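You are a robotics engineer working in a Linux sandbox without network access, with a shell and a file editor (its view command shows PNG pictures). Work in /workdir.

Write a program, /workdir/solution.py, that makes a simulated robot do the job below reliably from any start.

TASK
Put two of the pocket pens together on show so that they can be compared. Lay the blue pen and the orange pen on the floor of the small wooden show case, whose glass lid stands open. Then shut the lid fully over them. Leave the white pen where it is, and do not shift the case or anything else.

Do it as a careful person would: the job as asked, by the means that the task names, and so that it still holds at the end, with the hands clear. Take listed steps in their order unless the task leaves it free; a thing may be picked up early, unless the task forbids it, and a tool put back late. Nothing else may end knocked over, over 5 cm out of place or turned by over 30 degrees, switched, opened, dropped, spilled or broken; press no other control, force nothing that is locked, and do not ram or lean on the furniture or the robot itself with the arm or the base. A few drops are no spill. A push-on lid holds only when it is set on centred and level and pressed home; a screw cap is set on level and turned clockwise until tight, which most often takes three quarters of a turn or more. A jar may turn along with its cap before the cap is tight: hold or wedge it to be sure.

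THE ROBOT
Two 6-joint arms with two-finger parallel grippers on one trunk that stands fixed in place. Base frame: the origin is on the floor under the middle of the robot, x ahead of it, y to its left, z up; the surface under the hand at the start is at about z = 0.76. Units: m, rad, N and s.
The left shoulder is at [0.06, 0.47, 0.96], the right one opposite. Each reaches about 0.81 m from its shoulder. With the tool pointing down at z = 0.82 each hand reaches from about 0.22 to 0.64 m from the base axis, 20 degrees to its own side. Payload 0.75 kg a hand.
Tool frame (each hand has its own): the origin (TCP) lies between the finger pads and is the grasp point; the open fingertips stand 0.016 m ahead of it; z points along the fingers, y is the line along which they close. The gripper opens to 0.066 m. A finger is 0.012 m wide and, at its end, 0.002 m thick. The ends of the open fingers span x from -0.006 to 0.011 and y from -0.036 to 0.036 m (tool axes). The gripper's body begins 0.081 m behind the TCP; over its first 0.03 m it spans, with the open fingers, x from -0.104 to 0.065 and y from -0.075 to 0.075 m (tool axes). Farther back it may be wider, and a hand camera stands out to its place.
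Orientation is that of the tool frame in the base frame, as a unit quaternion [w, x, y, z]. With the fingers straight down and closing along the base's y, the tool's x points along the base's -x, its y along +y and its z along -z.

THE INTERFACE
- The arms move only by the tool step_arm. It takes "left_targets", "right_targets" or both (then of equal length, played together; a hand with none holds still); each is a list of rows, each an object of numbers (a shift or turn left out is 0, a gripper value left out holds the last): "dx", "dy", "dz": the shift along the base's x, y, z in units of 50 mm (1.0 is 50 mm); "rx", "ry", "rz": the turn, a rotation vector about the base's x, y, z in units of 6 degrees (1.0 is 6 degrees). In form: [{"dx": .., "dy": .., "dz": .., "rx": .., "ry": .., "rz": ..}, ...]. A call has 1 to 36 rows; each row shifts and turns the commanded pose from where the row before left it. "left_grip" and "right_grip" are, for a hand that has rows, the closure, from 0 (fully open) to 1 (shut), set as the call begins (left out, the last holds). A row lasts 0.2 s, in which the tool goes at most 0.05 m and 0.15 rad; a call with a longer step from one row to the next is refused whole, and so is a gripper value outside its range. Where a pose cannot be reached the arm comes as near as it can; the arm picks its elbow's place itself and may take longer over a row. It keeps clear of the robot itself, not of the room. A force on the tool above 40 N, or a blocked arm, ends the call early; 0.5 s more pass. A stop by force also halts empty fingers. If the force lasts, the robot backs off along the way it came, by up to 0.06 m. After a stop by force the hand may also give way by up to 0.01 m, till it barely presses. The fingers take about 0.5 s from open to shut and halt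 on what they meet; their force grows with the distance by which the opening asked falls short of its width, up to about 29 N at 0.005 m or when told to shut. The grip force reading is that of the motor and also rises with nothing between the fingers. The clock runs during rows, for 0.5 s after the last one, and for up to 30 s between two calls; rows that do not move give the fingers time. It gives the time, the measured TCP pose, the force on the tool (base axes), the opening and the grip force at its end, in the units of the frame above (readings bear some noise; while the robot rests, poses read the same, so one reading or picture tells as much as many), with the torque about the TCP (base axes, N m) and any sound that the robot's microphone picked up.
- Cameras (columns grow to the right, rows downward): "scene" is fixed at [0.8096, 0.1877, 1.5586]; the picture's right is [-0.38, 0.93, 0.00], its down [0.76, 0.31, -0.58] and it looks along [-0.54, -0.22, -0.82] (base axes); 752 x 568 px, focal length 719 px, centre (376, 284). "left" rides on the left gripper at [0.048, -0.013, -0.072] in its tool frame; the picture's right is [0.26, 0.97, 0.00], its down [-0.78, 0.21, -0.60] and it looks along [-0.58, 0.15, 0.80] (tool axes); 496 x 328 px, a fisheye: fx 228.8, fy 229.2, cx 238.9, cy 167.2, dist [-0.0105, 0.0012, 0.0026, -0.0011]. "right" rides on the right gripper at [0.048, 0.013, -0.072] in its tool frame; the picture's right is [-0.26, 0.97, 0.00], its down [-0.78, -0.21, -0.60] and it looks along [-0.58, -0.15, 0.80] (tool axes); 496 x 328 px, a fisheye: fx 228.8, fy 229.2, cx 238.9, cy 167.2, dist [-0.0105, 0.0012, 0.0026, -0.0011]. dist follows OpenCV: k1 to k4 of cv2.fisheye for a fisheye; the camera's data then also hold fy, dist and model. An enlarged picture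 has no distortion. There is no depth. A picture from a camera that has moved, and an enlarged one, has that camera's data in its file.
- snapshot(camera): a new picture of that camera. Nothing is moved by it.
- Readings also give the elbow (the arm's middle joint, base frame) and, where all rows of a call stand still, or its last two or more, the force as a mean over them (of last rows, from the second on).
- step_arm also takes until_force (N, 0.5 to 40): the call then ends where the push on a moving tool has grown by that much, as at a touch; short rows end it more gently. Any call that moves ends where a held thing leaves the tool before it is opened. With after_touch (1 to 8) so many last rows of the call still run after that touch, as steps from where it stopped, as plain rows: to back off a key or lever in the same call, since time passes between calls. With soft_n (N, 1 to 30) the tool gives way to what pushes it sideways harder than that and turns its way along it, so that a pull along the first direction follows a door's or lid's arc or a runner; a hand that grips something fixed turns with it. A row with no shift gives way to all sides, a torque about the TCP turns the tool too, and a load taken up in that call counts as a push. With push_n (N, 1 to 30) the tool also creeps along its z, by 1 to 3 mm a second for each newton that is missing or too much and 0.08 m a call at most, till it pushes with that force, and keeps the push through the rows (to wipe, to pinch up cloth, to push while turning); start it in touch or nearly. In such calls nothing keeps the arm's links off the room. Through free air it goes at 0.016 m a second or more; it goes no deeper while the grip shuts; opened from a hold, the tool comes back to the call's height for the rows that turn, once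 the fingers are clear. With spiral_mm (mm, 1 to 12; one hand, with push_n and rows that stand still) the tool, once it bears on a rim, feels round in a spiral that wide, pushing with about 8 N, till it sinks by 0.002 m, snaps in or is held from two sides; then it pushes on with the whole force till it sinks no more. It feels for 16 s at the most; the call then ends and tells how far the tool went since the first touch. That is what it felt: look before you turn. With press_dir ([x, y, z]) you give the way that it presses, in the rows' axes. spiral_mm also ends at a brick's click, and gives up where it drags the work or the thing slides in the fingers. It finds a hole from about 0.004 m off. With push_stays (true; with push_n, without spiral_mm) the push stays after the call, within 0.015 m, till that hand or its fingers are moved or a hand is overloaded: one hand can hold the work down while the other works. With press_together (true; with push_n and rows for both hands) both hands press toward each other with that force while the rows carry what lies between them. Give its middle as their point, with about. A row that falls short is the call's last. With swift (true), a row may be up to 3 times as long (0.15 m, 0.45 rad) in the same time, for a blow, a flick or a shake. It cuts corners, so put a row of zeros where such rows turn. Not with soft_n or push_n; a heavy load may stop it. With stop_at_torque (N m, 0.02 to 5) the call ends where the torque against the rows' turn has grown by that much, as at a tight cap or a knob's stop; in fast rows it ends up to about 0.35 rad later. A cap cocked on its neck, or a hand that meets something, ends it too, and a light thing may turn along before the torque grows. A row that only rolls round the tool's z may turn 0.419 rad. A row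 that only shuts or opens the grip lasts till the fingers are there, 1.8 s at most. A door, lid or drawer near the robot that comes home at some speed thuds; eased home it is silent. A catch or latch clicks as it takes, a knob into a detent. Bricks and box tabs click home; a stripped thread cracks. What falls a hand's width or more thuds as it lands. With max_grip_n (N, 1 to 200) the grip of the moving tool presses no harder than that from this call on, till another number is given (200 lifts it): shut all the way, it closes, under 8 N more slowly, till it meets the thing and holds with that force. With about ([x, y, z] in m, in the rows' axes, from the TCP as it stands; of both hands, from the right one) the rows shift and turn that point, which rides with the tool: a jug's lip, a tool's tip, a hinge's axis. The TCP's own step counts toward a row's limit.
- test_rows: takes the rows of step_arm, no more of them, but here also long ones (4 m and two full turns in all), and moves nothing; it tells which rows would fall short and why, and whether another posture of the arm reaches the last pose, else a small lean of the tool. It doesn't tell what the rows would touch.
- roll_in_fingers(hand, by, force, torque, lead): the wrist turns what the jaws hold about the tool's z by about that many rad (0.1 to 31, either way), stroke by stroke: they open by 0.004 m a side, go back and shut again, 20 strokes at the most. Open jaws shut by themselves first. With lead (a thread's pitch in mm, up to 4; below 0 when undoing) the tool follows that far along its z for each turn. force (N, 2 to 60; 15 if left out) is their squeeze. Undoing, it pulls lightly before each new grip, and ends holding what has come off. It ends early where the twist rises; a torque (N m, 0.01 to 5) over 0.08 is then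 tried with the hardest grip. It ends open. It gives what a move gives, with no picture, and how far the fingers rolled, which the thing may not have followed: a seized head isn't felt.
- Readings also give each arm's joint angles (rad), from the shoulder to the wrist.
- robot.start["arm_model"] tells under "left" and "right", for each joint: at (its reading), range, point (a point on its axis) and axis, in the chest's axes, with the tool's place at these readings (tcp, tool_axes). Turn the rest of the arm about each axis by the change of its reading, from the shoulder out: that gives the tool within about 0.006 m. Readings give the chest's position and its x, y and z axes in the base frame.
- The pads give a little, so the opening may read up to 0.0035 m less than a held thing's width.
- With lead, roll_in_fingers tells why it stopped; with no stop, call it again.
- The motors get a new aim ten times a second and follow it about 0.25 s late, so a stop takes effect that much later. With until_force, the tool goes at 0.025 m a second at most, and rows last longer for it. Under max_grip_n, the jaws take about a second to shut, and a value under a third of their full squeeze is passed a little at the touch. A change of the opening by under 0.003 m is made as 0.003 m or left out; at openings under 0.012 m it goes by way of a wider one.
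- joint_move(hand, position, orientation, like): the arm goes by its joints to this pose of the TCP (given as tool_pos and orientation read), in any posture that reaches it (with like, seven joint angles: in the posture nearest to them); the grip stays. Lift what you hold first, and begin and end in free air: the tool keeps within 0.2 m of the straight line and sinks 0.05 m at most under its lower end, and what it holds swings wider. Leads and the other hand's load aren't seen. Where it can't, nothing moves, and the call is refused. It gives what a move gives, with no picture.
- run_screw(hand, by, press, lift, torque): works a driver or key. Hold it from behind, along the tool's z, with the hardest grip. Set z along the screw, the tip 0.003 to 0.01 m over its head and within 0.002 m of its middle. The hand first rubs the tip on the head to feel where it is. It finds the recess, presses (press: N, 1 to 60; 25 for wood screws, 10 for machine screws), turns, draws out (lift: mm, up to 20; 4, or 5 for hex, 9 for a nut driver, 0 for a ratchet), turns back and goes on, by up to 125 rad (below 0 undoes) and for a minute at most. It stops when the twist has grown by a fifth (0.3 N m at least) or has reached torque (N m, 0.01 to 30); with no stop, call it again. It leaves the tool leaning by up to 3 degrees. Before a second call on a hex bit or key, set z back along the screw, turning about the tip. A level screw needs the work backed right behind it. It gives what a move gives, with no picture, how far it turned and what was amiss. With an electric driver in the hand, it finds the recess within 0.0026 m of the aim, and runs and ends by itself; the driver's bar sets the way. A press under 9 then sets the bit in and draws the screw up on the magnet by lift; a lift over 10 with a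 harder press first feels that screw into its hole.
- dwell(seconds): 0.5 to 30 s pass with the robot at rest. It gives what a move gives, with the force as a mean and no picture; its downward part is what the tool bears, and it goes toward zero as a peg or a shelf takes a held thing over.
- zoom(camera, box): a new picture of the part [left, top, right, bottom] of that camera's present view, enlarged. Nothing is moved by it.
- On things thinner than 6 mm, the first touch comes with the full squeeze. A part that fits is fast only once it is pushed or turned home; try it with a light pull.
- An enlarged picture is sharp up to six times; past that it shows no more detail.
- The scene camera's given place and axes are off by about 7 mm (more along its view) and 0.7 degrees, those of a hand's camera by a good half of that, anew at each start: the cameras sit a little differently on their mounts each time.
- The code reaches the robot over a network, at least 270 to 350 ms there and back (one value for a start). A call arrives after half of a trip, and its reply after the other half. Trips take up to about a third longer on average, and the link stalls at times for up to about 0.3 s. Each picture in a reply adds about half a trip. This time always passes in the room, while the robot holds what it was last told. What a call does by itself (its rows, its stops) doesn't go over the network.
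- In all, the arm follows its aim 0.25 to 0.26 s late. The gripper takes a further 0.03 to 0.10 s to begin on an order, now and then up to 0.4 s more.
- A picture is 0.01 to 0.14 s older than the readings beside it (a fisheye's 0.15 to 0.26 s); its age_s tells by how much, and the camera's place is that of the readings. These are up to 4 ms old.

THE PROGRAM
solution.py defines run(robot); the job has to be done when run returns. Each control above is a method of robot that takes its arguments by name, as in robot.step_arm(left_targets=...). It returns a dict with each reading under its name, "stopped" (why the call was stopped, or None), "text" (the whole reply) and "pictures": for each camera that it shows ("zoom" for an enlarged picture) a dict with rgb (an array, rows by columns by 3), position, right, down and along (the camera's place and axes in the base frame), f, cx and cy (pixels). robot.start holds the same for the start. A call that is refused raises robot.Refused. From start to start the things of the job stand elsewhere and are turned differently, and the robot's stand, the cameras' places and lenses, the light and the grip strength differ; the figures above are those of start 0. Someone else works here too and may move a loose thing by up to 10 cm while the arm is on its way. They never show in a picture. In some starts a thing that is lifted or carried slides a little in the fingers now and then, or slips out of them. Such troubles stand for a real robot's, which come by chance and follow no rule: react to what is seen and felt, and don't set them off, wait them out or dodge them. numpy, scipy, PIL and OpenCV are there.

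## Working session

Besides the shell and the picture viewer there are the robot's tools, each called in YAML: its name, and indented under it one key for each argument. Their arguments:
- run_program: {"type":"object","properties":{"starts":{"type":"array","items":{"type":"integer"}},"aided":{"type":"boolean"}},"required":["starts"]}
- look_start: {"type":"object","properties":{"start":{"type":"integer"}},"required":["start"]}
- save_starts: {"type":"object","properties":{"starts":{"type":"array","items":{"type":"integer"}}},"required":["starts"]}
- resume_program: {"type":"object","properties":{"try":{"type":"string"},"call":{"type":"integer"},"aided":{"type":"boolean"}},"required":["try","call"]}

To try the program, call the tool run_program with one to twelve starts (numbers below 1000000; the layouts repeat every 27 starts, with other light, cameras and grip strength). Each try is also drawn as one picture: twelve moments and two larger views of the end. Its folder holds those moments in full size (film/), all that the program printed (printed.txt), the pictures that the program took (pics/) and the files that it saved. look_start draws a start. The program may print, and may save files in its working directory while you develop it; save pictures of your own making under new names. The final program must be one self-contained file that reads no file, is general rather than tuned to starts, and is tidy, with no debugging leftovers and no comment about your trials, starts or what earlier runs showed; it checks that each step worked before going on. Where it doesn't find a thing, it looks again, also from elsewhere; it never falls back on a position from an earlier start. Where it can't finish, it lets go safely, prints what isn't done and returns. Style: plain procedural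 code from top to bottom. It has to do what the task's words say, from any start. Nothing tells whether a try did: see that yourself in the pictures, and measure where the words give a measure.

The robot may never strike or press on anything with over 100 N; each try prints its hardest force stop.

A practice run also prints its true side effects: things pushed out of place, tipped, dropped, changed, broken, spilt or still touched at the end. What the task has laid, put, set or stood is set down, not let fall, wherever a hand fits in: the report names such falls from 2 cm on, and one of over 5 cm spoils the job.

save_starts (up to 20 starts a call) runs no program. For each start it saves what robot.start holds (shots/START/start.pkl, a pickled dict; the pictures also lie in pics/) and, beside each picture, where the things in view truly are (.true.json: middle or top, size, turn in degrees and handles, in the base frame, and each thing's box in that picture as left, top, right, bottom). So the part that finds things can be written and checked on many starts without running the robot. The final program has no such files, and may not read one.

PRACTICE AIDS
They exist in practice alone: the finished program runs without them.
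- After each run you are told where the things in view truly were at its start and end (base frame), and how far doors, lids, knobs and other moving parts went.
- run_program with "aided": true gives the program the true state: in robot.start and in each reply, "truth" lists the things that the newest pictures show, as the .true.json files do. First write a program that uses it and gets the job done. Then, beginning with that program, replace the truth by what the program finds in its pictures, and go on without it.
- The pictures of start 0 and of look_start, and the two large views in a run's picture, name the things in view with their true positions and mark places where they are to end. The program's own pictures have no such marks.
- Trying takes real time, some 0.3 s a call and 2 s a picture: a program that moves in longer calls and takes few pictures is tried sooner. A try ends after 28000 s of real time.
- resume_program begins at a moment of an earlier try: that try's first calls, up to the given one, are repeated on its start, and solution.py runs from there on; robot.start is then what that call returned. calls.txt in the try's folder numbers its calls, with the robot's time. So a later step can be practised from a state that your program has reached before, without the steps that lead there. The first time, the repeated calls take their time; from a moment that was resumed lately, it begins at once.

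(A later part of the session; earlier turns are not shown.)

run_program:
  starts: [174,175,176,177,178,179,180,181,182,183,184,185]

```text
start 174: the program ran to its end; ended at 175 s after 98 calls; force stops 0; side effects: none; picture: runs/032_start174/film.png
truly, at the start (base frame, m): blue slider pen middle [0.482, 0.216, 0.765], turned -129.0 degrees; show case floor top [0.445, 0.05, 0.766], turned -90.0 degrees; orange slider pen middle [0.358, -0.158, 0.765], turned -54.0 degrees; show case lid middle [0.516, 0.05, 0.843], turned to 100.0 degrees (shut 0.0, open 100.0); orange pen thumb slider middle [0.364, -0.167, 0.772], slid to 0.0 (shut 0.0, open 0.008); show case middle [0.445, 0.05, 0.773], turned -90.0 degrees; blue pen thumb slider middle [0.476, 0.208, 0.772], slid to 0.0 (shut 0.0, open 0.008); white slider pen middle [0.443, 0.29, 0.765], turned 0.0 degrees; white pen thumb slider middle [0.453, 0.29, 0.772], slid to 0.0 (shut 0.0, open 0.008)
truly, at the end (base frame, m): blue slider pen middle [0.43, 0.05, 0.771], turned -91.0 degrees; show case floor top [0.449, 0.048, 0.766], turned -90.0 degrees; orange slider pen middle [0.469, 0.054, 0.771], turned -88.0 degrees; show case lid middle [0.448, 0.048, 0.79], turned to -0.0 degrees (shut 0.0, open 100.0); white pen thumb slider middle [0.453, 0.29, 0.772], slid to 0.0 (shut 0.0, open 0.008); white slider pen middle [0.443, 0.29, 0.765], turned 0.0 degrees; capsule cap middle [0.57, -0.397, 0.802], turned -90.0 degrees; pill capsule middle [0.57, -0.397, 0.782], turned -90.0 degrees; steel carabiner middle [0.569, -0.329, 0.767], turned -82.0 degrees; yellow fob light middle [0.567, -0.439, 0.768], turned -29.0 degrees; felt tray middle [0.615, -0.382, 0.768], turned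 -90.0 degrees; pocket scale middle [0.622, 0.448, 0.769], turned -93.0 degrees; brass whistle middle [0.64, -0.449, 0.769], turned -6.0 degrees; blue pen thumb slider middle [0.429, 0.04, 0.778], slid to 0.0 (shut 0.0, open 0.008); show case middle [0.449, 0.048, 0.773], turned -90.0 degrees; orange pen thumb slider middle [0.47, 0.044, 0.778], slid to 0.0 (shut 0.0, open 0.008)
truly, parts that move: show case lid turns from 0 (shut) to 100 (open) degrees: 100 at the start, -0 to 100 on the way, -0 at the end; orange pen thumb slider slides from 0 (shut) to 8 (open) mm: 0 at the start, 0 to 0 on the way, 0 at the end; blue pen thumb slider slides from 0 (shut) to 8 (open) mm: 0 at the start, 0 to 0 on the way, 0 at the end; white pen thumb slider slides from 0 (shut) to 8 (open) mm: 0 at the start, 0 to 0 on the way, 0 at the end; gauge zero key slides from 0 (shut) to 2 (open) mm: -0 at the start, -0 to -0 on the way, -0 at the end; gauge plunger slides from 0 (shut) to 30 (open) mm: -0 at the start, -0 to -0 on the way, -0 at the end; gauge power key slides from 0 (shut) to 2 (open) mm: -0 at the start, -0 to -0 on the way, -0 at the end
Both pens lie in the case and its lid is shut.

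start 175: the program ran to its end; ended at 156 s after 91 calls; force stops 0; side effects: none; picture: runs/032_start175/film.png
truly, at the start (base frame, m): blue slider pen middle [0.512, 0.129, 0.765], turned -44.0 degrees; show case floor top [0.48, -0.048, 0.766], turned -90.0 degrees; orange slider pen middle [0.42, -0.185, 0.765], turned -125.0 degrees; show case lid middle [0.551, -0.048, 0.843], turned to 100.0 degrees (shut 0.0, open 100.0); orange pen thumb slider middle [0.414, -0.194, 0.772], slid to 0.0 (shut 0.0, open 0.008); white slider pen middle [0.478, 0.192, 0.765], turned 0.0 degrees; white pen thumb slider middle [0.488, 0.192, 0.772], slid to 0.0 (shut 0.0, open 0.008); blue pen thumb slider middle [0.519, 0.122, 0.772], slid to 0.0 (shut 0.0, open 0.008); show case middle [0.48, -0.048, 0.773], turned -90.0 degrees
truly, at the end (base frame, m): blue slider pen middle [0.462, -0.049, 0.771], turned -91.0 degrees; show case floor top [0.479, -0.048, 0.766], turned -90.0 degrees; orange slider pen middle [0.499, -0.05, 0.771], turned -90.0 degrees; show case lid middle [0.479, -0.048, 0.79], turned to -0.0 degrees (shut 0.0, open 100.0); white slider pen middle [0.478, 0.192, 0.765], turned 0.0 degrees; white pen thumb slider middle [0.488, 0.192, 0.772], slid to 0.0 (shut 0.0, open 0.008); blue pen thumb slider middle [0.462, -0.06, 0.778], slid to 0.0 (shut 0.0, open 0.008); orange pen thumb slider middle [0.499, -0.06, 0.778], slid to 0.0 (shut 0.0, open 0.008); show case middle [0.479, -0.048, 0.773], turned -90.0 degrees
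truly, parts that move: show case lid turns from 0 (shut) to 100 (open) degrees: 100 at the start, -0 to 100 on the way, -0 at the end; orange pen thumb slider slides from 0 (shut) to 8 (open) mm: 0 at the start, 0 to 0.1 on the way, 0 at the end; white pen thumb slider slides from 0 (shut) to 8 (open) mm: 0 at the start, 0 to 0 on the way, 0 at the end; blue pen thumb slider slides from 0 (shut) to 8 (open) mm: 0 at the start, 0 to 0 on the way, 0 at the end; tare key slides from 0 (shut) to 2 (open) mm: -0 at the start, -0 to -0 on the way, -0 at the end; scale power key slides from 0 (shut) to 2 (open) mm: -0 at the start, -0 to -0 on the way, -0 at the end; lifting lever turns from 0 (shut) to 38 (open) degrees: -0 at the start, -0 to -0 on the way, -0 at the end; gauge plunger slides from 0 (shut) to 30 (open) mm: -0 at the start, -0 to -0 on the way, -0 at the end
Both pens lie in the case and its lid is shut.

start 176: the program ran to its end; ended at 174 s after 94 calls; force stops 0; side effects: none; picture: runs/032_start176/film.png
truly, at the start (base frame, m): blue slider pen middle [0.33, 0.184, 0.765], turned 160.0 degrees; show case floor top [0.434, 0.05, 0.766], turned -90.0 degrees; orange slider pen middle [0.314, -0.095, 0.765], turned -5.0 degrees; show case lid middle [0.505, 0.05, 0.843], turned to 100.0 degrees (shut 0.0, open 100.0); orange pen thumb slider middle [0.324, -0.096, 0.772], slid to 0.0 (shut 0.0, open 0.008); show case middle [0.434, 0.05, 0.773], turned -90.0 degrees; blue pen thumb slider middle [0.32, 0.188, 0.772], slid to 0.0 (shut 0.0, open 0.008); white slider pen middle [0.432, 0.29, 0.765], turned 0.0 degrees; white pen thumb slider middle [0.442, 0.29, 0.772], slid to 0.0 (shut 0.0, open 0.008); capsule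 cap middle [0.57, -0.397, 0.802], turned -90.0 degrees
truly, at the end (base frame, m): blue slider pen middle [0.417, 0.053, 0.771], turned 89.0 degrees; show case floor top [0.434, 0.05, 0.766], turned -90.0 degrees; orange slider pen middle [0.47, 0.052, 0.771], turned 88.0 degrees; show case lid middle [0.433, 0.05, 0.79], turned to -0.0 degrees (shut 0.0, open 100.0); white slider pen middle [0.432, 0.29, 0.765], turned 0.0 degrees; white pen thumb slider middle [0.442, 0.29, 0.772], slid to 0.0 (shut 0.0, open 0.008); capsule cap middle [0.57, -0.397, 0.802], turned -90.0 degrees; pill capsule middle [0.57, -0.397, 0.782], turned -90.0 degrees; steel carabiner middle [0.569, -0.329, 0.767], turned -82.0 degrees; yellow fob light middle [0.567, -0.439, 0.768], turned -29.0 degrees; felt tray middle [0.615, -0.382, 0.768], turned -90.0 degrees; blue pen thumb slider middle [0.417, 0.063, 0.778], slid to 0.0 (shut 0.0, open 0.008); orange pen thumb slider middle [0.471, 0.062, 0.778], slid to 0.0 (shut 0.0, open 0.008); show case middle [0.434, 0.05, 0.773], turned -90.0 degrees; brass whistle middle [0.64, -0.449, 0.769], turned -6.0 degrees; test pad middle [0.612, -0.568, 0.764], turned -93.0 degrees
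truly, parts that move: show case lid turns from 0 (shut) to 100 (open) degrees: 100 at the start, -0 to 100 on the way, -0 at the end; orange pen thumb slider slides from 0 (shut) to 8 (open) mm: 0 at the start, 0 to 0 on the way, 0 at the end; blue pen thumb slider slides from 0 (shut) to 8 (open) mm: 0 at the start, 0 to 0 on the way, 0 at the end; white pen thumb slider slides from 0 (shut) to 8 (open) mm: 0 at the start, 0 to 0 on the way, 0 at the end; scale power key slides from 0 (shut) to 2 (open) mm: -0 at the start, -0 to -0 on the way, -0 at the end
Both pens lie in the case and its lid is shut.

start 177: the program ran to its end; ended at 209 s after 122 calls; force stops 0; side effects: none; picture: runs/032_start177/film.png
truly, at the start (base frame, m): blue slider pen middle [0.312, 0.1, 0.765], turned -173.0 degrees; show case floor top [0.38, -0.069, 0.766], turned -90.0 degrees; orange slider pen middle [0.426, -0.246, 0.765], turned -121.0 degrees; show case lid middle [0.451, -0.069, 0.843], turned to 100.0 degrees (shut 0.0, open 100.0); blue pen thumb slider middle [0.302, 0.099, 0.772], slid to 0.0 (shut 0.0, open 0.008); orange pen thumb slider middle [0.421, -0.255, 0.772], slid to 0.0 (shut 0.0, open 0.008); white pen thumb slider middle [0.388, 0.171, 0.772], slid to 0.0 (shut 0.0, open 0.008); white slider pen middle [0.378, 0.171, 0.765], turned 0.0 degrees; show case middle [0.38, -0.069, 0.773], turned -90.0 degrees; tare key middle [0.576, 0.116, 0.777], slid to -0.0 (shut 0.0, open 0.002); scale power key middle [0.58, 0.184, 0.777], slid to -0.0 (shut 0.0, open 0.002); pocket scale middle [0.622, 0.148, 0.769], turned -93.0 degrees; check weight middle [0.645, 0.24, 0.772], turned -90.0 degrees
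truly, at the end (base frame, m): blue slider pen middle [0.363, -0.064, 0.771], turned -89.0 degrees; show case floor top [0.38, -0.069, 0.766], turned -90.0 degrees; orange slider pen middle [0.408, -0.067, 0.771], turned -90.0 degrees; show case lid middle [0.379, -0.069, 0.79], turned to -0.0 degrees (shut 0.0, open 100.0); white pen thumb slider middle [0.388, 0.171, 0.772], slid to 0.0 (shut 0.0, open 0.008); white slider pen middle [0.378, 0.171, 0.765], turned 0.0 degrees; blue pen thumb slider middle [0.364, -0.075, 0.778], slid to 0.0 (shut 0.0, open 0.008); orange pen thumb slider middle [0.408, -0.077, 0.778], slid to 0.0 (shut 0.0, open 0.008); digital caliper middle [0.582, 0.391, 0.763], turned -88.0 degrees; show case middle [0.38, -0.069, 0.773], turned -90.0 degrees; scale power key middle [0.58, 0.184, 0.777], slid to -0.0 (shut 0.0, open 0.002); check weight middle [0.645, 0.24, 0.772], turned -90.0 degrees; tare key middle [0.576, 0.116, 0.777], slid to -0.0 (shut 0.0, open 0.002)
truly, parts that move: show case lid turns from 0 (shut) to 100 (open) degrees: 100 at the start, -0 to 100 on the way, -0 at the end; blue pen thumb slider slides from 0 (shut) to 8 (open) mm: 0 at the start, 0 to 0 on the way, 0 at the end; orange pen thumb slider slides from 0 (shut) to 8 (open) mm: 0 at the start, 0 to 0 on the way, 0 at the end; white pen thumb slider slides from 0 (shut) to 8 (open) mm: 0 at the start, 0 to 0 on the way, 0 at the end; tare key slides from 0 (shut) to 2 (open) mm: -0 at the start, -0 to -0 on the way, -0 at the end; scale power key slides from 0 (shut) to 2 (open) mm: -0 at the start, -0 to -0 on the way, -0 at the end; caliper slider slides from 0 (shut) to 150 (open) mm: -0 at the start, -0 to -0 on the way, -0 at the end; gauge zero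 key slides from 0 (shut) to 2 (open) mm: -0 at the start, -0 to -0 on the way, -0 at the end
Trying again: the fingers missed the blue pen
Both pens lie in the case and its lid is shut.

start 178: the program ran to its end; ended at 166 s after 90 calls; force stops 0; side effects: none; picture: runs/032_start178/film.png
truly, at the start (base frame, m): blue slider pen middle [0.333, 0.14, 0.765], turned -159.0 degrees; show case floor top [0.38, 0.026, 0.766], turned -90.0 degrees; orange slider pen middle [0.453, -0.192, 0.765], turned -90.0 degrees; show case lid middle [0.451, 0.026, 0.843], turned to 100.0 degrees (shut 0.0, open 100.0); blue pen thumb slider middle [0.323, 0.136, 0.772], slid to 0.0 (shut 0.0, open 0.008); orange pen thumb slider middle [0.453, -0.202, 0.772], slid to 0.0 (shut 0.0, open 0.008); show case middle [0.38, 0.026, 0.773], turned -90.0 degrees; white pen thumb slider middle [0.388, 0.266, 0.772], slid to 0.0 (shut 0.0, open 0.008); white slider pen middle [0.378, 0.266, 0.765], turned 0.0 degrees; carabiner gate middle [0.556, -0.23, 0.767], turned to -0.0 degrees (shut 0.0, open 32.0); capsule cap middle [0.57, -0.297, 0.802], turned -90.0 degrees; steel carabiner middle [0.569, -0.229, 0.767], turned -82.0 degrees; pill capsule middle [0.57, -0.297, 0.782], turned -90.0 degrees; yellow fob light middle [0.567, -0.339, 0.768], turned -29.0 degrees; felt tray middle [0.615, -0.282, 0.768], turned -90.0 degrees; brass whistle middle [0.64, -0.349, 0.769], turned -6.0 degrees
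truly, at the end (base frame, m): blue slider pen middle [0.358, 0.03, 0.771], turned -90.0 degrees; show case floor top [0.379, 0.026, 0.766], turned -90.0 degrees; orange slider pen middle [0.409, 0.023, 0.771], turned -91.0 degrees; show case lid middle [0.379, 0.026, 0.79], turned to -0.0 degrees (shut 0.0, open 100.0); capsule cap middle [0.57, -0.297, 0.802], turned -90.0 degrees; pill capsule middle [0.57, -0.297, 0.782], turned -90.0 degrees; yellow fob light middle [0.567, -0.339, 0.768], turned -29.0 degrees; steel carabiner middle [0.569, -0.229, 0.767], turned -82.0 degrees; felt tray middle [0.615, -0.282, 0.768], turned -90.0 degrees; test pad middle [0.612, -0.468, 0.764], turned -93.0 degrees; brass whistle middle [0.64, -0.349, 0.769], turned -6.0 degrees; blue pen thumb slider middle [0.353, 0.02, 0.775], slid to 0.0 (shut 0.0, open 0.008); show case middle [0.379, 0.026, 0.773], turned -90.0 degrees; orange pen thumb slider middle [0.409, 0.012, 0.778], slid to 0.0 (shut 0.0, open 0.008)
truly, parts that move: show case lid turns from 0 (shut) to 100 (open) degrees: 100 at the start, -0 to 100 on the way, -0 at the end; blue pen thumb slider slides from 0 (shut) to 8 (open) mm: 0 at the start, 0 to 0 on the way, 0 at the end; orange pen thumb slider slides from 0 (shut) to 8 (open) mm: 0 at the start, 0 to 0 on the way, 0 at the end; white pen thumb slider slides from 0 (shut) to 8 (open) mm: 0 at the start, 0 to 0 on the way, 0 at the end; carabiner gate turns from 0 (shut) to 32 (open) degrees: -0 at the start, -0 to -0 on the way, -0 at the end; turntable key slides from 0 (shut) to 2 (open) mm: -0 at the start, -0 to -0 on the way, -0 at the end
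Both pens lie in the case and its lid is shut.

start 179: the program ran to its end; ended at 174 s after 95 calls; force stops 0; side effects: none; picture: runs/032_start179/film.png
truly, at the start (base frame, m): blue slider pen middle [0.326, 0.101, 0.765], turned 57.0 degrees; show case floor top [0.432, 0.05, 0.766], turned -90.0 degrees; orange slider pen middle [0.303, -0.14, 0.765], turned -101.0 degrees; show case lid middle [0.503, 0.05, 0.843], turned to 100.0 degrees (shut 0.0, open 100.0); blue pen thumb slider middle [0.332, 0.11, 0.772], slid to 0.0 (shut 0.0, open 0.008); white pen thumb slider middle [0.44, 0.29, 0.772], slid to 0.0 (shut 0.0, open 0.008); white slider pen middle [0.43, 0.29, 0.765], turned 0.0 degrees; show case middle [0.432, 0.05, 0.773], turned -90.0 degrees; orange pen thumb slider middle [0.301, -0.15, 0.772], slid to 0.0 (shut 0.0, open 0.008); pocket scale middle [0.622, 0.448, 0.769], turned -93.0 degrees
truly, at the end (base frame, m): blue slider pen middle [0.414, 0.054, 0.771], turned 90.0 degrees; show case floor top [0.432, 0.05, 0.766], turned -90.0 degrees; orange slider pen middle [0.463, 0.04, 0.771], turned -93.0 degrees; show case lid middle [0.431, 0.05, 0.79], turned to -0.0 degrees (shut 0.0, open 100.0); white pen thumb slider middle [0.44, 0.29, 0.772], slid to 0.0 (shut 0.0, open 0.008); white slider pen middle [0.43, 0.29, 0.765], turned 0.0 degrees; capsule cap middle [0.57, -0.397, 0.802], turned -90.0 degrees; pill capsule middle [0.57, -0.397, 0.782], turned -90.0 degrees; steel carabiner middle [0.569, -0.329, 0.767], turned -82.0 degrees; yellow fob light middle [0.567, -0.439, 0.768], turned -29.0 degrees; blue pen thumb slider middle [0.414, 0.064, 0.778], slid to 0.0 (shut 0.0, open 0.008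); felt tray middle [0.615, -0.382, 0.768], turned -90.0 degrees; pocket scale middle [0.622, 0.448, 0.769], turned -93.0 degrees; show case middle [0.432, 0.05, 0.773], turned -90.0 degrees; brass whistle middle [0.64, -0.45, 0.769], turned -6.0 degrees; orange pen thumb slider middle [0.462, 0.029, 0.778], slid to 0.0 (shut 0.0, open 0.008)
truly, parts that move: show case lid turns from 0 (shut) to 100 (open) degrees: 100 at the start, -0 to 100 on the way, -0 at the end; blue pen thumb slider slides from 0 (shut) to 8 (open) mm: 0 at the start, 0 to 0 on the way, 0 at the end; white pen thumb slider slides from 0 (shut) to 8 (open) mm: 0 at the start, 0 to 0 on the way, 0 at the end; orange pen thumb slider slides from 0 (shut) to 8 (open) mm: 0 at the start, 0 to 0 on the way, 0 at the end; carabiner gate turns from 0 (shut) to 32 (open) degrees: -0 at the start, -0 to -0 on the way, -0 at the end
Both pens lie in the case and its lid is shut.

start 180: the program ran to its end; ended at 169 s after 99 calls; force stops 0; side effects: none; picture: runs/032_start180/film.png
truly, at the start (base frame, m): blue slider pen middle [0.51, 0.139, 0.765], turned -24.0 degrees; show case floor top [0.43, -0.05, 0.766], turned -90.0 degrees; orange slider pen middle [0.409, -0.194, 0.765], turned 33.0 degrees; show case lid middle [0.501, -0.05, 0.843], turned to 100.0 degrees (shut 0.0, open 100.0); white pen thumb slider middle [0.438, 0.19, 0.772], slid to 0.0 (shut 0.0, open 0.008); white slider pen middle [0.428, 0.19, 0.765], turned 0.0 degrees; blue pen thumb slider middle [0.52, 0.135, 0.772], slid to 0.0 (shut 0.0, open 0.008); show case middle [0.43, -0.05, 0.773], turned -90.0 degrees; orange pen thumb slider middle [0.418, -0.189, 0.772], slid to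 0.0 (shut 0.0, open 0.008)
truly, at the end (base frame, m): blue slider pen middle [0.41, -0.06, 0.771], turned -92.0 degrees; show case floor top [0.43, -0.05, 0.766], turned -90.0 degrees; orange slider pen middle [0.454, -0.048, 0.771], turned 90.0 degrees; show case lid middle [0.429, -0.05, 0.79], turned to -0.0 degrees (shut 0.0, open 100.0); white slider pen middle [0.428, 0.19, 0.765], turned 0.0 degrees; white pen thumb slider middle [0.438, 0.19, 0.772], slid to 0.0 (shut 0.0, open 0.008); capsule cap middle [0.62, -0.397, 0.802], turned -90.0 degrees; blue pen thumb slider middle [0.41, -0.07, 0.778], slid to 0.0 (shut 0.0, open 0.008); pill capsule middle [0.62, -0.397, 0.782], turned -90.0 degrees; steel carabiner middle [0.619, -0.329, 0.767], turned -82.0 degrees; yellow fob light middle [0.617, -0.439, 0.768], turned -29.0 degrees; show case middle [0.43, -0.05, 0.773], turned -90.0 degrees; orange pen thumb slider middle [0.454, -0.038, 0.778], slid to 0.0 (shut 0.0, open 0.008); felt tray middle [0.665, -0.382, 0.768], turned -90.0 degrees
truly, parts that move: show case lid turns from 0 (shut) to 100 (open) degrees: 100 at the start, -0 to 100 on the way, -0 at the end; white pen thumb slider slides from 0 (shut) to 8 (open) mm: 0 at the start, 0 to 0 on the way, 0 at the end; blue pen thumb slider slides from 0 (shut) to 8 (open) mm: 0 at the start, 0 to 0 on the way, 0 at the end; orange pen thumb slider slides from 0 (shut) to 8 (open) mm: 0 at the start, 0 to 0 on the way, 0 at the end; tare key slides from 0 (shut) to 2 (open) mm: -0 at the start, -0 to -0 on the way, -0 at the end; scale power key slides from 0 (shut) to 2 (open) mm: -0 at the start, -0 to -0 on the way, -0 at the end; fob light button slides from 0 (shut) to 2 (open) mm: -0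 at the start, -0 to -0 on the way, -0 at the end
Both pens lie in the case and its lid is shut.

start 181: the program ran to its end; ended at 193 s after 102 calls; force stops 0; side effects: none; picture: runs/032_start181/film.png
truly, at the start (base frame, m): blue slider pen middle [0.472, 0.243, 0.765], turned -80.0 degrees; show case floor top [0.38, 0.112, 0.766], turned -90.0 degrees; orange slider pen middle [0.455, -0.026, 0.765], turned -9.0 degrees; show case lid middle [0.451, 0.112, 0.843], turned to 100.0 degrees (shut 0.0, open 100.0); orange pen thumb slider middle [0.465, -0.027, 0.772], slid to 0.0 (shut 0.0, open 0.008); white pen thumb slider middle [0.388, 0.352, 0.772], slid to 0.0 (shut 0.0, open 0.008); show case middle [0.38, 0.112, 0.773], turned -90.0 degrees; white slider pen middle [0.378, 0.352, 0.765], turned 0.0 degrees; blue pen thumb slider middle [0.474, 0.233, 0.772], slid to 0.0 (shut 0.0, open 0.008); pocket scale middle [0.622, 0.448, 0.769], turned -93.0 degrees; check weight middle [0.645, 0.54, 0.772], turned -90.0 degrees; carabiner gate middle [0.556, -0.33, 0.767], turned to -0.0 degrees (shut 0.0, open 32.0)
truly, at the end (base frame, m): blue slider pen middle [0.364, 0.113, 0.771], turned -91.0 degrees; show case floor top [0.381, 0.112, 0.766], turned -90.0 degrees; orange slider pen middle [0.405, 0.117, 0.771], turned 89.0 degrees; show case lid middle [0.38, 0.112, 0.79], turned to -0.0 degrees (shut 0.0, open 100.0); white pen thumb slider middle [0.388, 0.352, 0.772], slid to 0.0 (shut 0.0, open 0.008); white slider pen middle [0.378, 0.352, 0.765], turned 0.0 degrees; capsule cap middle [0.57, -0.397, 0.802], turned -90.0 degrees; orange pen thumb slider middle [0.399, 0.128, 0.775], slid to 0.0 (shut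 0.0, open 0.008); pill capsule middle [0.57, -0.397, 0.782], turned -90.0 degrees; blue pen thumb slider middle [0.364, 0.102, 0.778], slid to 0.0 (shut 0.0, open 0.008); show case middle [0.381, 0.112, 0.773], turned -90.0 degrees; steel carabiner middle [0.569, -0.329, 0.767], turned -82.0 degrees; yellow fob light middle [0.567, -0.439, 0.768], turned -29.0 degrees; felt tray middle [0.615, -0.382, 0.768], turned -90.0 degrees; brass whistle middle [0.64, -0.45, 0.769], turned -6.0 degrees; test pad middle [0.612, -0.568, 0.764], turned -93.0 degrees
truly, parts that move: show case lid turns from 0 (shut) to 100 (open) degrees: 100 at the start, -0 to 100 on the way, -0 at the end; orange pen thumb slider slides from 0 (shut) to 8 (open) mm: 0 at the start, 0 to 0 on the way, 0 at the end; white pen thumb slider slides from 0 (shut) to 8 (open) mm: 0 at the start, 0 to 0 on the way, 0 at the end; blue pen thumb slider slides from 0 (shut) to 8 (open) mm: 0 at the start, 0 to 0 on the way, 0 at the end; carabiner gate turns from 0 (shut) to 32 (open) degrees: -0 at the start, -0 to -0 on the way, -0 at the end; lifting lever turns from 0 (shut) to 38 (open) degrees: -0 at the start, -0 to -0 on the way, -0 at the end; gauge plunger slides from 0 (shut) to 30 (open) mm: -0 at the start, -0 to -0 on the way, -0 at the end; tare key slides from 0 (shut) to 2 (open) mm: -0 at the start, -0 to -0 on the way, -0 at the end
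Both pens lie in the case and its lid is shut.

start 182: the program ran to its end; ended at 172 s after 92 calls; force stops 0; side effects: none; picture: runs/032_start182/film.png
truly, at the start (base frame, m): blue slider pen middle [0.336, 0.194, 0.765], turned 10.0 degrees; show case floor top [0.38, 0.056, 0.766], turned -90.0 degrees; orange slider pen middle [0.43, -0.186, 0.765], turned 110.0 degrees; show case lid middle [0.451, 0.056, 0.843], turned to 100.0 degrees (shut 0.0, open 100.0); blue pen thumb slider middle [0.346, 0.195, 0.772], slid to 0.0 (shut 0.0, open 0.008); white pen thumb slider middle [0.388, 0.296, 0.772], slid to 0.0 (shut 0.0, open 0.008); orange pen thumb slider middle [0.426, -0.176, 0.772], slid to 0.0 (shut 0.0, open 0.008); white slider pen middle [0.378, 0.296, 0.765], turned 0.0 degrees; show case middle [0.38, 0.056, 0.773], turned -90.0 degrees; tare key middle [0.576, 0.316, 0.777], slid to -0.0 (shut 0.0, open 0.002); pocket scale middle [0.622, 0.348, 0.769], turned -93.0 degrees; carabiner gate middle [0.556, -0.43, 0.767], turned to -0.0 degrees (shut 0.0, open 32.0)
truly, at the end (base frame, m): blue slider pen middle [0.36, 0.058, 0.771], turned -90.0 degrees; show case floor top [0.379, 0.055, 0.766], turned -90.0 degrees; orange slider pen middle [0.403, 0.048, 0.771], turned 89.0 degrees; show case lid middle [0.378, 0.055, 0.79], turned to -0.0 degrees (shut 0.0, open 100.0); white pen thumb slider middle [0.388, 0.296, 0.772], slid to 0.0 (shut 0.0, open 0.008); white slider pen middle [0.378, 0.296, 0.765], turned 0.0 degrees; capsule cap middle [0.57, -0.497, 0.802], turned -90.0 degrees; tare key middle [0.576, 0.316, 0.777], slid to -0.0 (shut 0.0, open 0.002); steel carabiner middle [0.569, -0.429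, 0.767], turned -82.0 degrees; pill capsule middle [0.57, -0.497, 0.782], turned -90.0 degrees; pocket scale middle [0.622, 0.348, 0.769], turned -93.0 degrees; yellow fob light middle [0.567, -0.539, 0.768], turned -29.0 degrees; orange pen thumb slider middle [0.403, 0.059, 0.778], slid to 0.0 (shut 0.0, open 0.008); blue pen thumb slider middle [0.36, 0.047, 0.778], slid to 0.0 (shut 0.0, open 0.008); show case middle [0.379, 0.055, 0.773], turned -90.0 degrees; felt tray middle [0.615, -0.482, 0.768], turned -90.0 degrees
truly, parts that move: show case lid turns from 0 (shut) to 100 (open) degrees: 100 at the start, -0 to 100 on the way, -0 at the end; blue pen thumb slider slides from 0 (shut) to 8 (open) mm: 0 at the start, 0 to 0 on the way, 0 at the end; white pen thumb slider slides from 0 (shut) to 8 (open) mm: 0 at the start, 0 to 0 on the way, 0 at the end; orange pen thumb slider slides from 0 (shut) to 8 (open) mm: 0 at the start, 0 to 0 on the way, 0 at the end; tare key slides from 0 (shut) to 2 (open) mm: -0 at the start, -0 to -0 on the way, -0 at the end; carabiner gate turns from 0 (shut) to 32 (open) degrees: -0 at the start, -0 to -0 on the way, -0 at the end; gauge zero key slides from 0 (shut) to 2 (open) mm: -0 at the start, -0 to -0 on the way, -0 at the end
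Both pens lie in the case and its lid is shut.

start 183: the program ran to its end; ended at 160 s after 93 calls; force stops 0; side effects: none; picture: runs/032_start183/film.png
truly, at the start (base frame, m): blue slider pen middle [0.424, 0.203, 0.765], turned 157.0 degrees; show case floor top [0.43, 0.017, 0.766], turned -90.0 degrees; orange slider pen middle [0.509, -0.197, 0.765], turned 127.0 degrees; show case lid middle [0.501, 0.017, 0.843], turned to 100.0 degrees (shut 0.0, open 100.0); show case middle [0.43, 0.017, 0.773], turned -90.0 degrees; blue pen thumb slider middle [0.414, 0.207, 0.772], slid to 0.0 (shut 0.0, open 0.008); orange pen thumb slider middle [0.503, -0.188, 0.772], slid to 0.0 (shut 0.0, open 0.008); white slider pen middle [0.428, 0.257, 0.765], turned 0.0 degrees; white pen thumb slider middle [0.438, 0.257, 0.772], slid to 0.0 (shut 0.0, open 0.008)
truly, at the end (base frame, m): blue slider pen middle [0.41, 0.024, 0.771], turned 92.0 degrees; show case floor top [0.43, 0.017, 0.766], turned -90.0 degrees; orange slider pen middle [0.459, 0.022, 0.771], turned 91.0 degrees; show case lid middle [0.429, 0.017, 0.79], turned to -0.0 degrees (shut 0.0, open 100.0); white pen thumb slider middle [0.438, 0.257, 0.772], slid to 0.0 (shut 0.0, open 0.008); white slider pen middle [0.428, 0.257, 0.765], turned 0.0 degrees; capsule cap middle [0.62, -0.347, 0.802], turned -90.0 degrees; pill capsule middle [0.62, -0.347, 0.782], turned -90.0 degrees; yellow fob light middle [0.617, -0.389, 0.768], turned -29.0 degrees; fob light button middle [0.626, -0.394, 0.773], slid to -0.0 (shut 0.0, open 0.002); carabiner gate middle [0.606, -0.28, 0.767], turned to -0.0 degrees (shut 0.0, open 32.0); steel carabiner middle [0.619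, -0.279, 0.767], turned -82.0 degrees; blue pen thumb slider middle [0.416, 0.034, 0.775], slid to 0.0 (shut 0.0, open 0.008); orange pen thumb slider middle [0.459, 0.032, 0.778], slid to 0.0 (shut 0.0, open 0.008); felt tray middle [0.665, -0.332, 0.768], turned -90.0 degrees; show case middle [0.43, 0.017, 0.773], turned -90.0 degrees
truly, parts that move: show case lid turns from 0 (shut) to 100 (open) degrees: 100 at the start, -0 to 100 on the way, -0 at the end; blue pen thumb slider slides from 0 (shut) to 8 (open) mm: 0 at the start, 0 to 0 on the way, 0 at the end; orange pen thumb slider slides from 0 (shut) to 8 (open) mm: 0 at the start, 0 to 0 on the way, 0 at the end; white pen thumb slider slides from 0 (shut) to 8 (open) mm: 0 at the start, 0 to 0 on the way, 0 at the end; carabiner gate turns from 0 (shut) to 32 (open) degrees: -0 at the start, -0 to -0 on the way, -0 at the end; fob light button slides from 0 (shut) to 2 (open) mm: -0 at the start, -0 to -0 on the way, -0 at the end; scale power key slides from 0 (shut) to 2 (open) mm: -0 at the start, -0 to -0 on the way, -0 at the end; tare key slides from 0 (shut) to 2 (open) mm: -0 at the start, -0 to -0 on the way, -0 at the end
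Both pens lie in the case and its lid is shut.

start 184: the program ran to its end; ended at 170 s after 95 calls; force stops 0; side effects: none; picture: runs/032_start184/film.png
truly, at the start (base frame, m): blue slider pen middle [0.455, 0.195, 0.765], turned 68.0 degrees; show case floor top [0.48, 0.032, 0.766], turned -90.0 degrees; orange slider pen middle [0.407, -0.199, 0.765], turned 148.0 degrees; show case lid middle [0.551, 0.032, 0.843], turned to 100.0 degrees (shut 0.0, open 100.0); blue pen thumb slider middle [0.459, 0.205, 0.772], slid to 0.0 (shut 0.0, open 0.008); show case middle [0.48, 0.032, 0.773], turned -90.0 degrees; white slider pen middle [0.478, 0.272, 0.765], turned 0.0 degrees; white pen thumb slider middle [0.488, 0.272, 0.772], slid to 0.0 (shut 0.0, open 0.008); orange pen thumb slider middle [0.398, -0.194, 0.772], slid to 0.0 (shut 0.0, open 0.008)
truly, at the end (base frame, m): blue slider pen middle [0.462, 0.035, 0.771], turned 91.0 degrees; show case floor top [0.479, 0.032, 0.766], turned -90.0 degrees; orange slider pen middle [0.509, 0.03, 0.771], turned 91.0 degrees; show case lid middle [0.478, 0.032, 0.79], turned to -0.0 degrees (shut 0.0, open 100.0); white slider pen middle [0.478, 0.272, 0.765], turned 0.0 degrees; white pen thumb slider middle [0.488, 0.272, 0.772], slid to 0.0 (shut 0.0, open 0.008); blue pen thumb slider middle [0.462, 0.045, 0.778], slid to 0.0 (shut 0.0, open 0.008); orange pen thumb slider middle [0.508, 0.041, 0.778], slid to 0.0 (shut 0.0, open 0.008); show case middle [0.479, 0.032, 0.773], turned -90.0 degrees
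truly, parts that move: show case lid turns from 0 (shut) to 100 (open) degrees: 100 at the start, -0 to 100 on the way, -0 at the end; blue pen thumb slider slides from 0 (shut) to 8 (open) mm: 0 at the start, 0 to 0 on the way, 0 at the end; white pen thumb slider slides from 0 (shut) to 8 (open) mm: 0 at the start, 0 to 0 on the way, 0 at the end; orange pen thumb slider slides from 0 (shut) to 8 (open) mm: 0 at the start, 0 to 0 on the way, 0 at the end; contact arm turns from 0 (shut) to 78 (open) degrees: -0 at the start, -0 to -0 on the way, -0 at the end; tare key slides from 0 (shut) to 2 (open) mm: -0 at the start, -0 to -0 on the way, -0 at the end; scale power key slides from 0 (shut) to 2 (open) mm: -0 at the start, -0 to -0 on the way, -0 at the end; lifting lever turns from 0 (shut) to 38 (open) degrees: -0 at the start, -0 to -0 on the way, -0 at the end
Both pens lie in the case and its lid is shut.

start 185: the program ran to its end; ended at 165 s after 88 calls; force stops 0; side effects: none; picture: runs/032_start185/film.png
truly, at the start (base frame, m): blue slider pen middle [0.368, 0.202, 0.765], turned -140.0 degrees; show case floor top [0.33, 0.027, 0.766], turned -90.0 degrees; orange slider pen middle [0.432, -0.13, 0.765], turned -74.0 degrees; show case lid middle [0.401, 0.027, 0.843], turned to 100.0 degrees (shut 0.0, open 100.0); orange pen thumb slider middle [0.435, -0.14, 0.772], slid to 0.0 (shut 0.0, open 0.008); show case middle [0.33, 0.027, 0.773], turned -90.0 degrees; carabiner gate middle [0.506, -0.28, 0.767], turned to -0.0 degrees (shut 0.0, open 32.0); steel carabiner middle [0.519, -0.279, 0.767], turned -82.0 degrees; blue pen thumb slider middle [0.36, 0.196, 0.772], slid to 0.0 (shut 0.0, open 0.008);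 white pen thumb slider middle [0.338, 0.267, 0.772], slid to 0.0 (shut 0.0, open 0.008); capsule cap middle [0.52, -0.347, 0.802], turned -90.0 degrees; white slider pen middle [0.328, 0.267, 0.765], turned 0.0 degrees; pill capsule middle [0.52, -0.347, 0.782], turned -90.0 degrees; felt tray middle [0.565, -0.332, 0.768], turned -90.0 degrees; yellow fob light middle [0.517, -0.389, 0.768], turned -29.0 degrees
truly, at the end (base frame, m): blue slider pen middle [0.313, 0.032, 0.771], turned -90.0 degrees; show case floor top [0.33, 0.027, 0.766], turned -90.0 degrees; orange slider pen middle [0.358, 0.028, 0.771], turned -89.0 degrees; show case lid middle [0.329, 0.027, 0.79], turned to -0.0 degrees (shut 0.0, open 100.0); white pen thumb slider middle [0.338, 0.267, 0.772], slid to 0.0 (shut 0.0, open 0.008); white slider pen middle [0.328, 0.267, 0.765], turned 0.0 degrees; capsule cap middle [0.52, -0.347, 0.802], turned -90.0 degrees; pill capsule middle [0.52, -0.347, 0.782], turned -90.0 degrees; yellow fob light middle [0.517, -0.389, 0.768], turned -29.0 degrees; carabiner gate middle [0.506, -0.28, 0.767], turned to -0.0 degrees (shut 0.0, open 32.0); steel carabiner middle [0.519, -0.279, 0.767], turned -82.0 degrees; felt tray middle [0.565, -0.332, 0.768], turned -90.0 degrees; brass whistle middle [0.59, -0.4, 0.769], turned -6.0 degrees; test pad middle [0.562, -0.518, 0.764], turned -93.0 degrees; blue pen thumb slider middle [0.313, 0.021, 0.778], slid to 0.0 (shut 0.0, open 0.008); show case middle [0.33, 0.027, 0.773], turned -90.0 degrees
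truly, parts that move: show case lid turns from 0 (shut) to 100 (open) degrees: 100 at the start, -0 to 100 on the way, -0 at the end; orange pen thumb slider slides from 0 (shut) to 8 (open) mm: 0 at the start, 0 to 0 on the way, 0 at the end; carabiner gate turns from 0 (shut) to 32 (open) degrees: -0 at the start, -0 to -0 on the way, -0 at the end; blue pen thumb slider slides from 0 (shut) to 8 (open) mm: 0 at the start, 0 to 0 on the way, 0 at the end; white pen thumb slider slides from 0 (shut) to 8 (open) mm: 0 at the start, 0 to 0 on the way, 0 at the end; tare key slides from 0 (shut) to 2 (open) mm: -0 at the start, -0 to -0 on the way, -0 at the end
Both pens lie in the case and its lid is shut.
```

View /workdir/runs/032_start177/film.png

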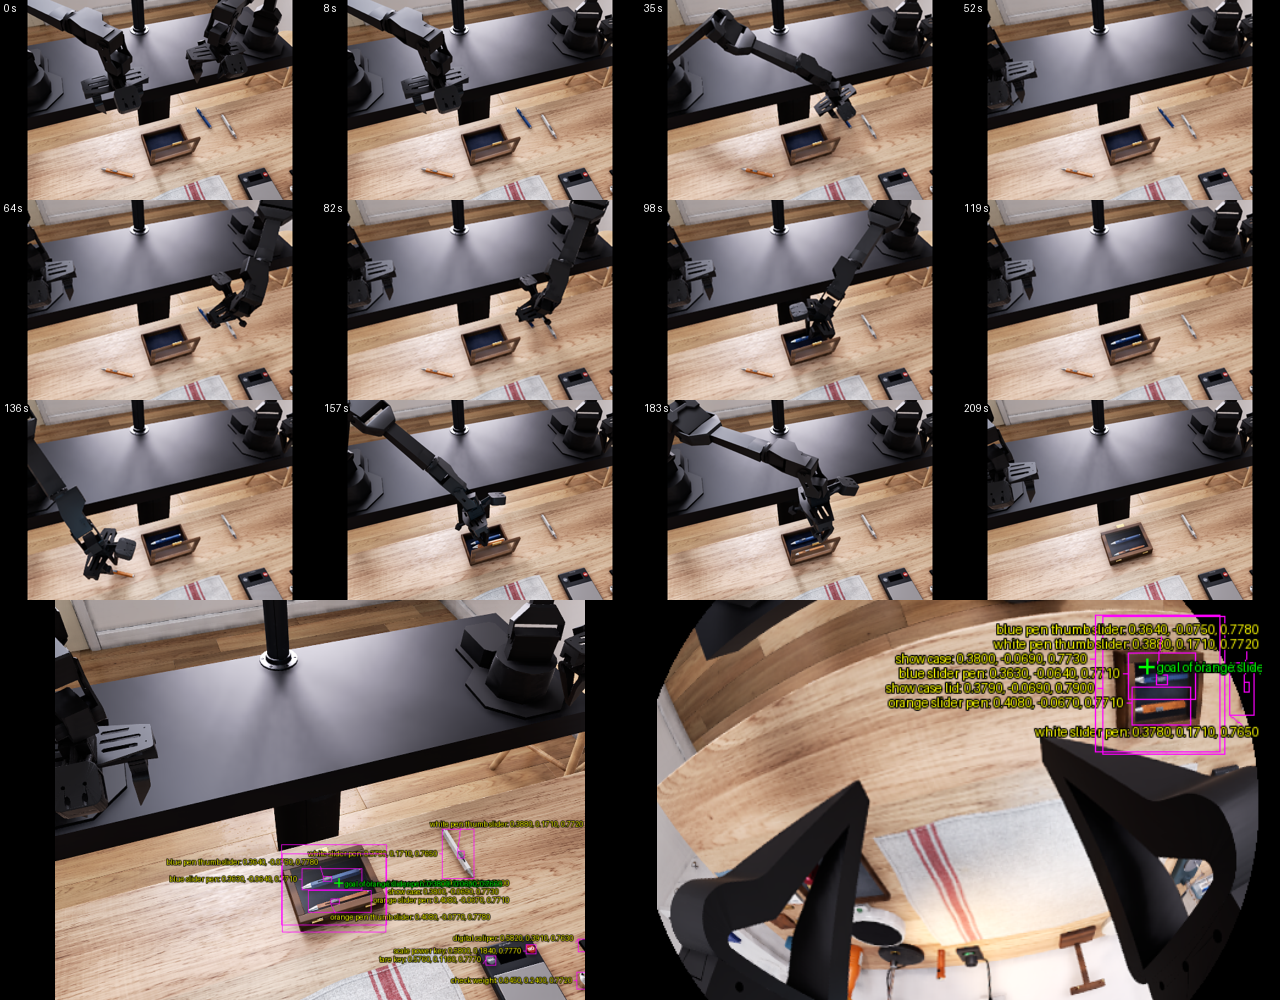

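```bash
cd /workdir && diff solution.py /tmp/clean_v6.py && diff solution.py runs/032_start185/solution.py && echo same; grep -nE "truth|open\(|pickle|DEBUG|start [0-9]" solution.py; python3 -c "
from PIL import Image, ImageDraw
import glob
d='runs/032_start177/pics/'
fs=[f for f in sorted(glob.glob(d+'*.png')) if 5<=int(f[len(d):][:3])<=50]
print([f[len(d):] for f in fs]); fs=fs[:12]
W=Image.new('RGB',(2000,330*((len(fs)+3)//4)))
for i,f in enumerate(fs):
    im=Image.open(f).convert('RGB').resize((496,328))
    ImageDraw.Draw(im).text((5,5),f[-14:],fill=(255,0,255))
    W.paste(im,((i%4)*500,(i//4)*330))
W.save('/tmp/v177.png')
"; sed -n 1,40p runs/032_start177/calls.txt | tr '\n' ';'
```

```text
same
['006_right.png', '009_right.png', '011_right.png', '016_right.png', '033_scene.png', '037_scene.png', '040_left.png', '042_left.png', '050_left.png']
1 0.2 s snapshot;2 7.8 s step_arm;3 8.0 s snapshot;4 12.7 s step_arm;5 12.9 s snapshot;6 18.1 s step_arm;7 18.4 s snapshot;8 21.1 s step_arm;9 21.4 s snapshot;10 23.9 s step_arm;11 25.7 s step_arm;12 26.9 s step_arm;13 27.1 s snapshot;14 28.9 s step_arm;15 30.3 s step_arm;16 31.5 s step_arm;17 32.7 s step_arm;18 33.9 s step_arm;19 34.9 s step_arm;20 36.2 s step_arm;21 37.6 s step_arm;22 38.8 s step_arm;23 40.0 s step_arm;24 41.0 s step_arm;25 42.4 s step_arm;26 44.4 s step_arm;27 44.7 s snapshot;28 51.7 s step_arm;29 53.3 s step_arm;30 53.6 s snapshot;31 59.1 s step_arm;32 59.4 s snapshot;33 64.0 s step_arm;34 64.3 s snapshot;35 66.8 s step_arm;36 68.8 s step_arm;37 70.0 s step_arm;38 71.2 s step_arm;39 72.4 s step_arm;40 72.7 s snapshot;
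```

View /tmp/v177.png

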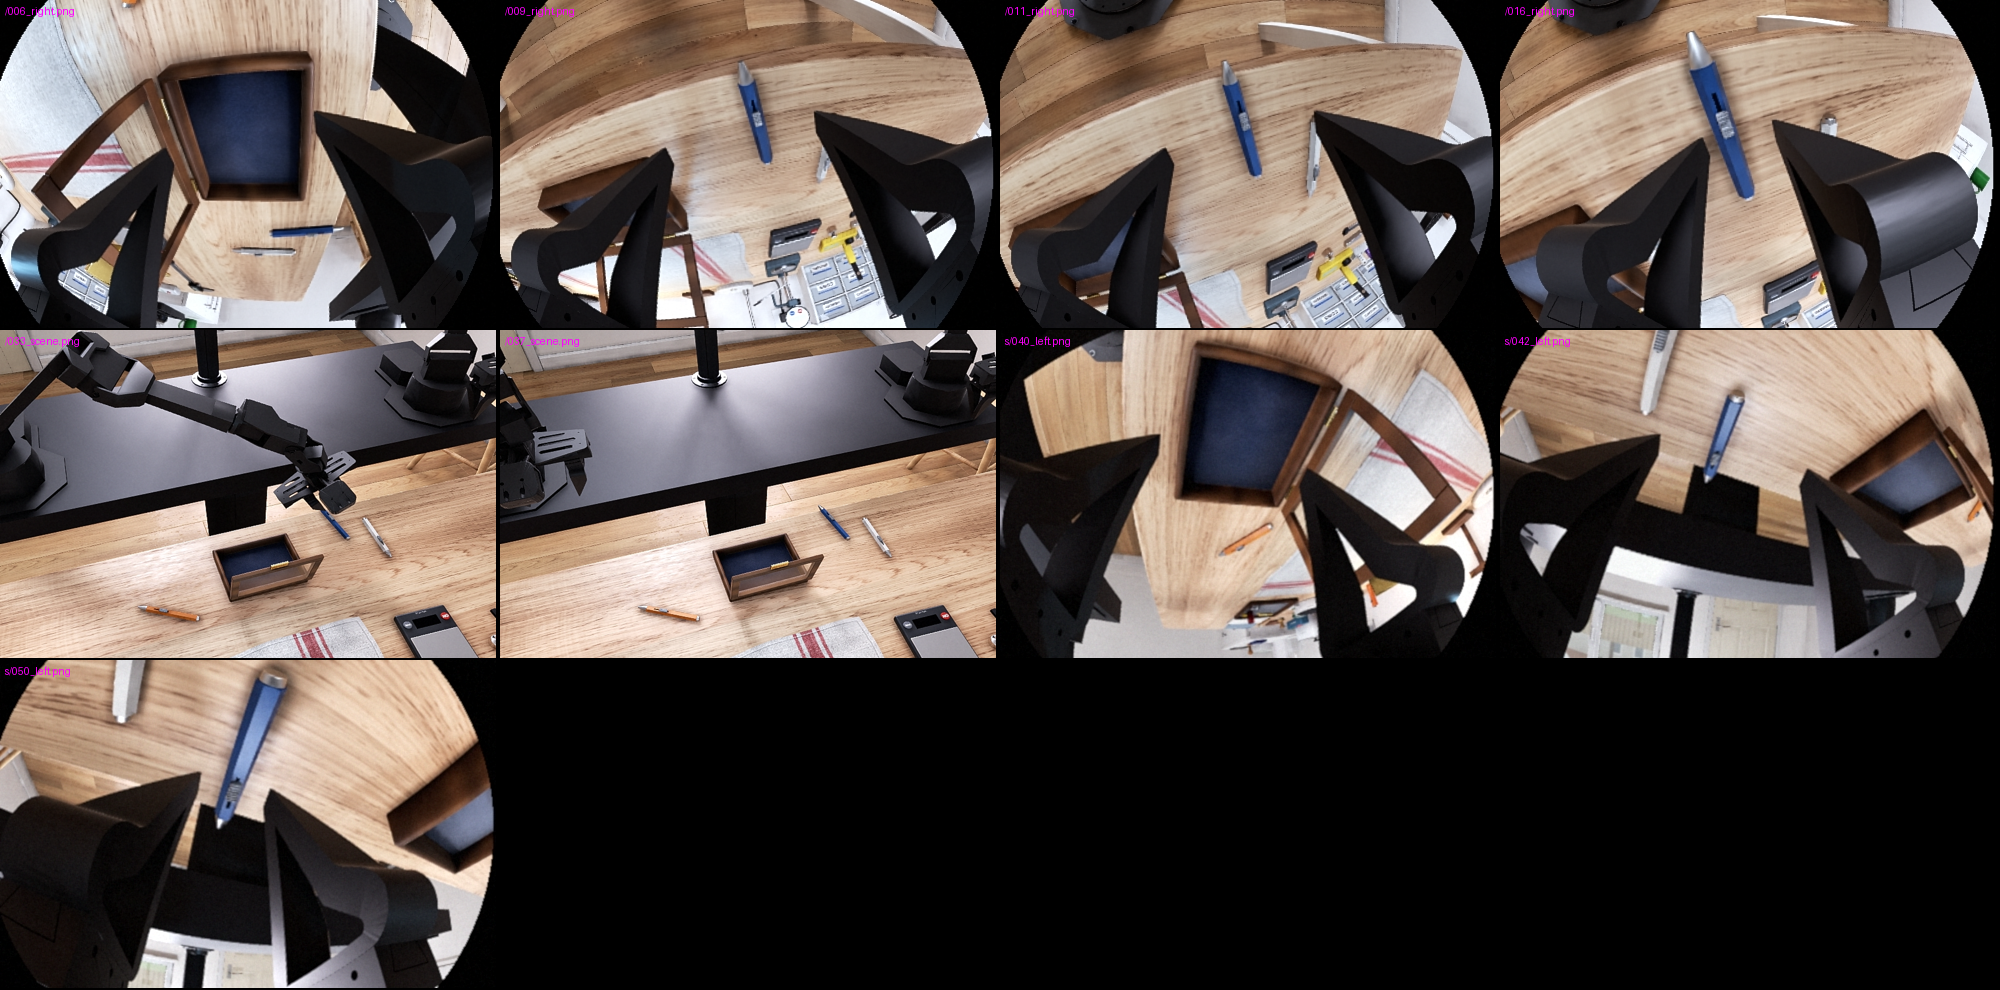

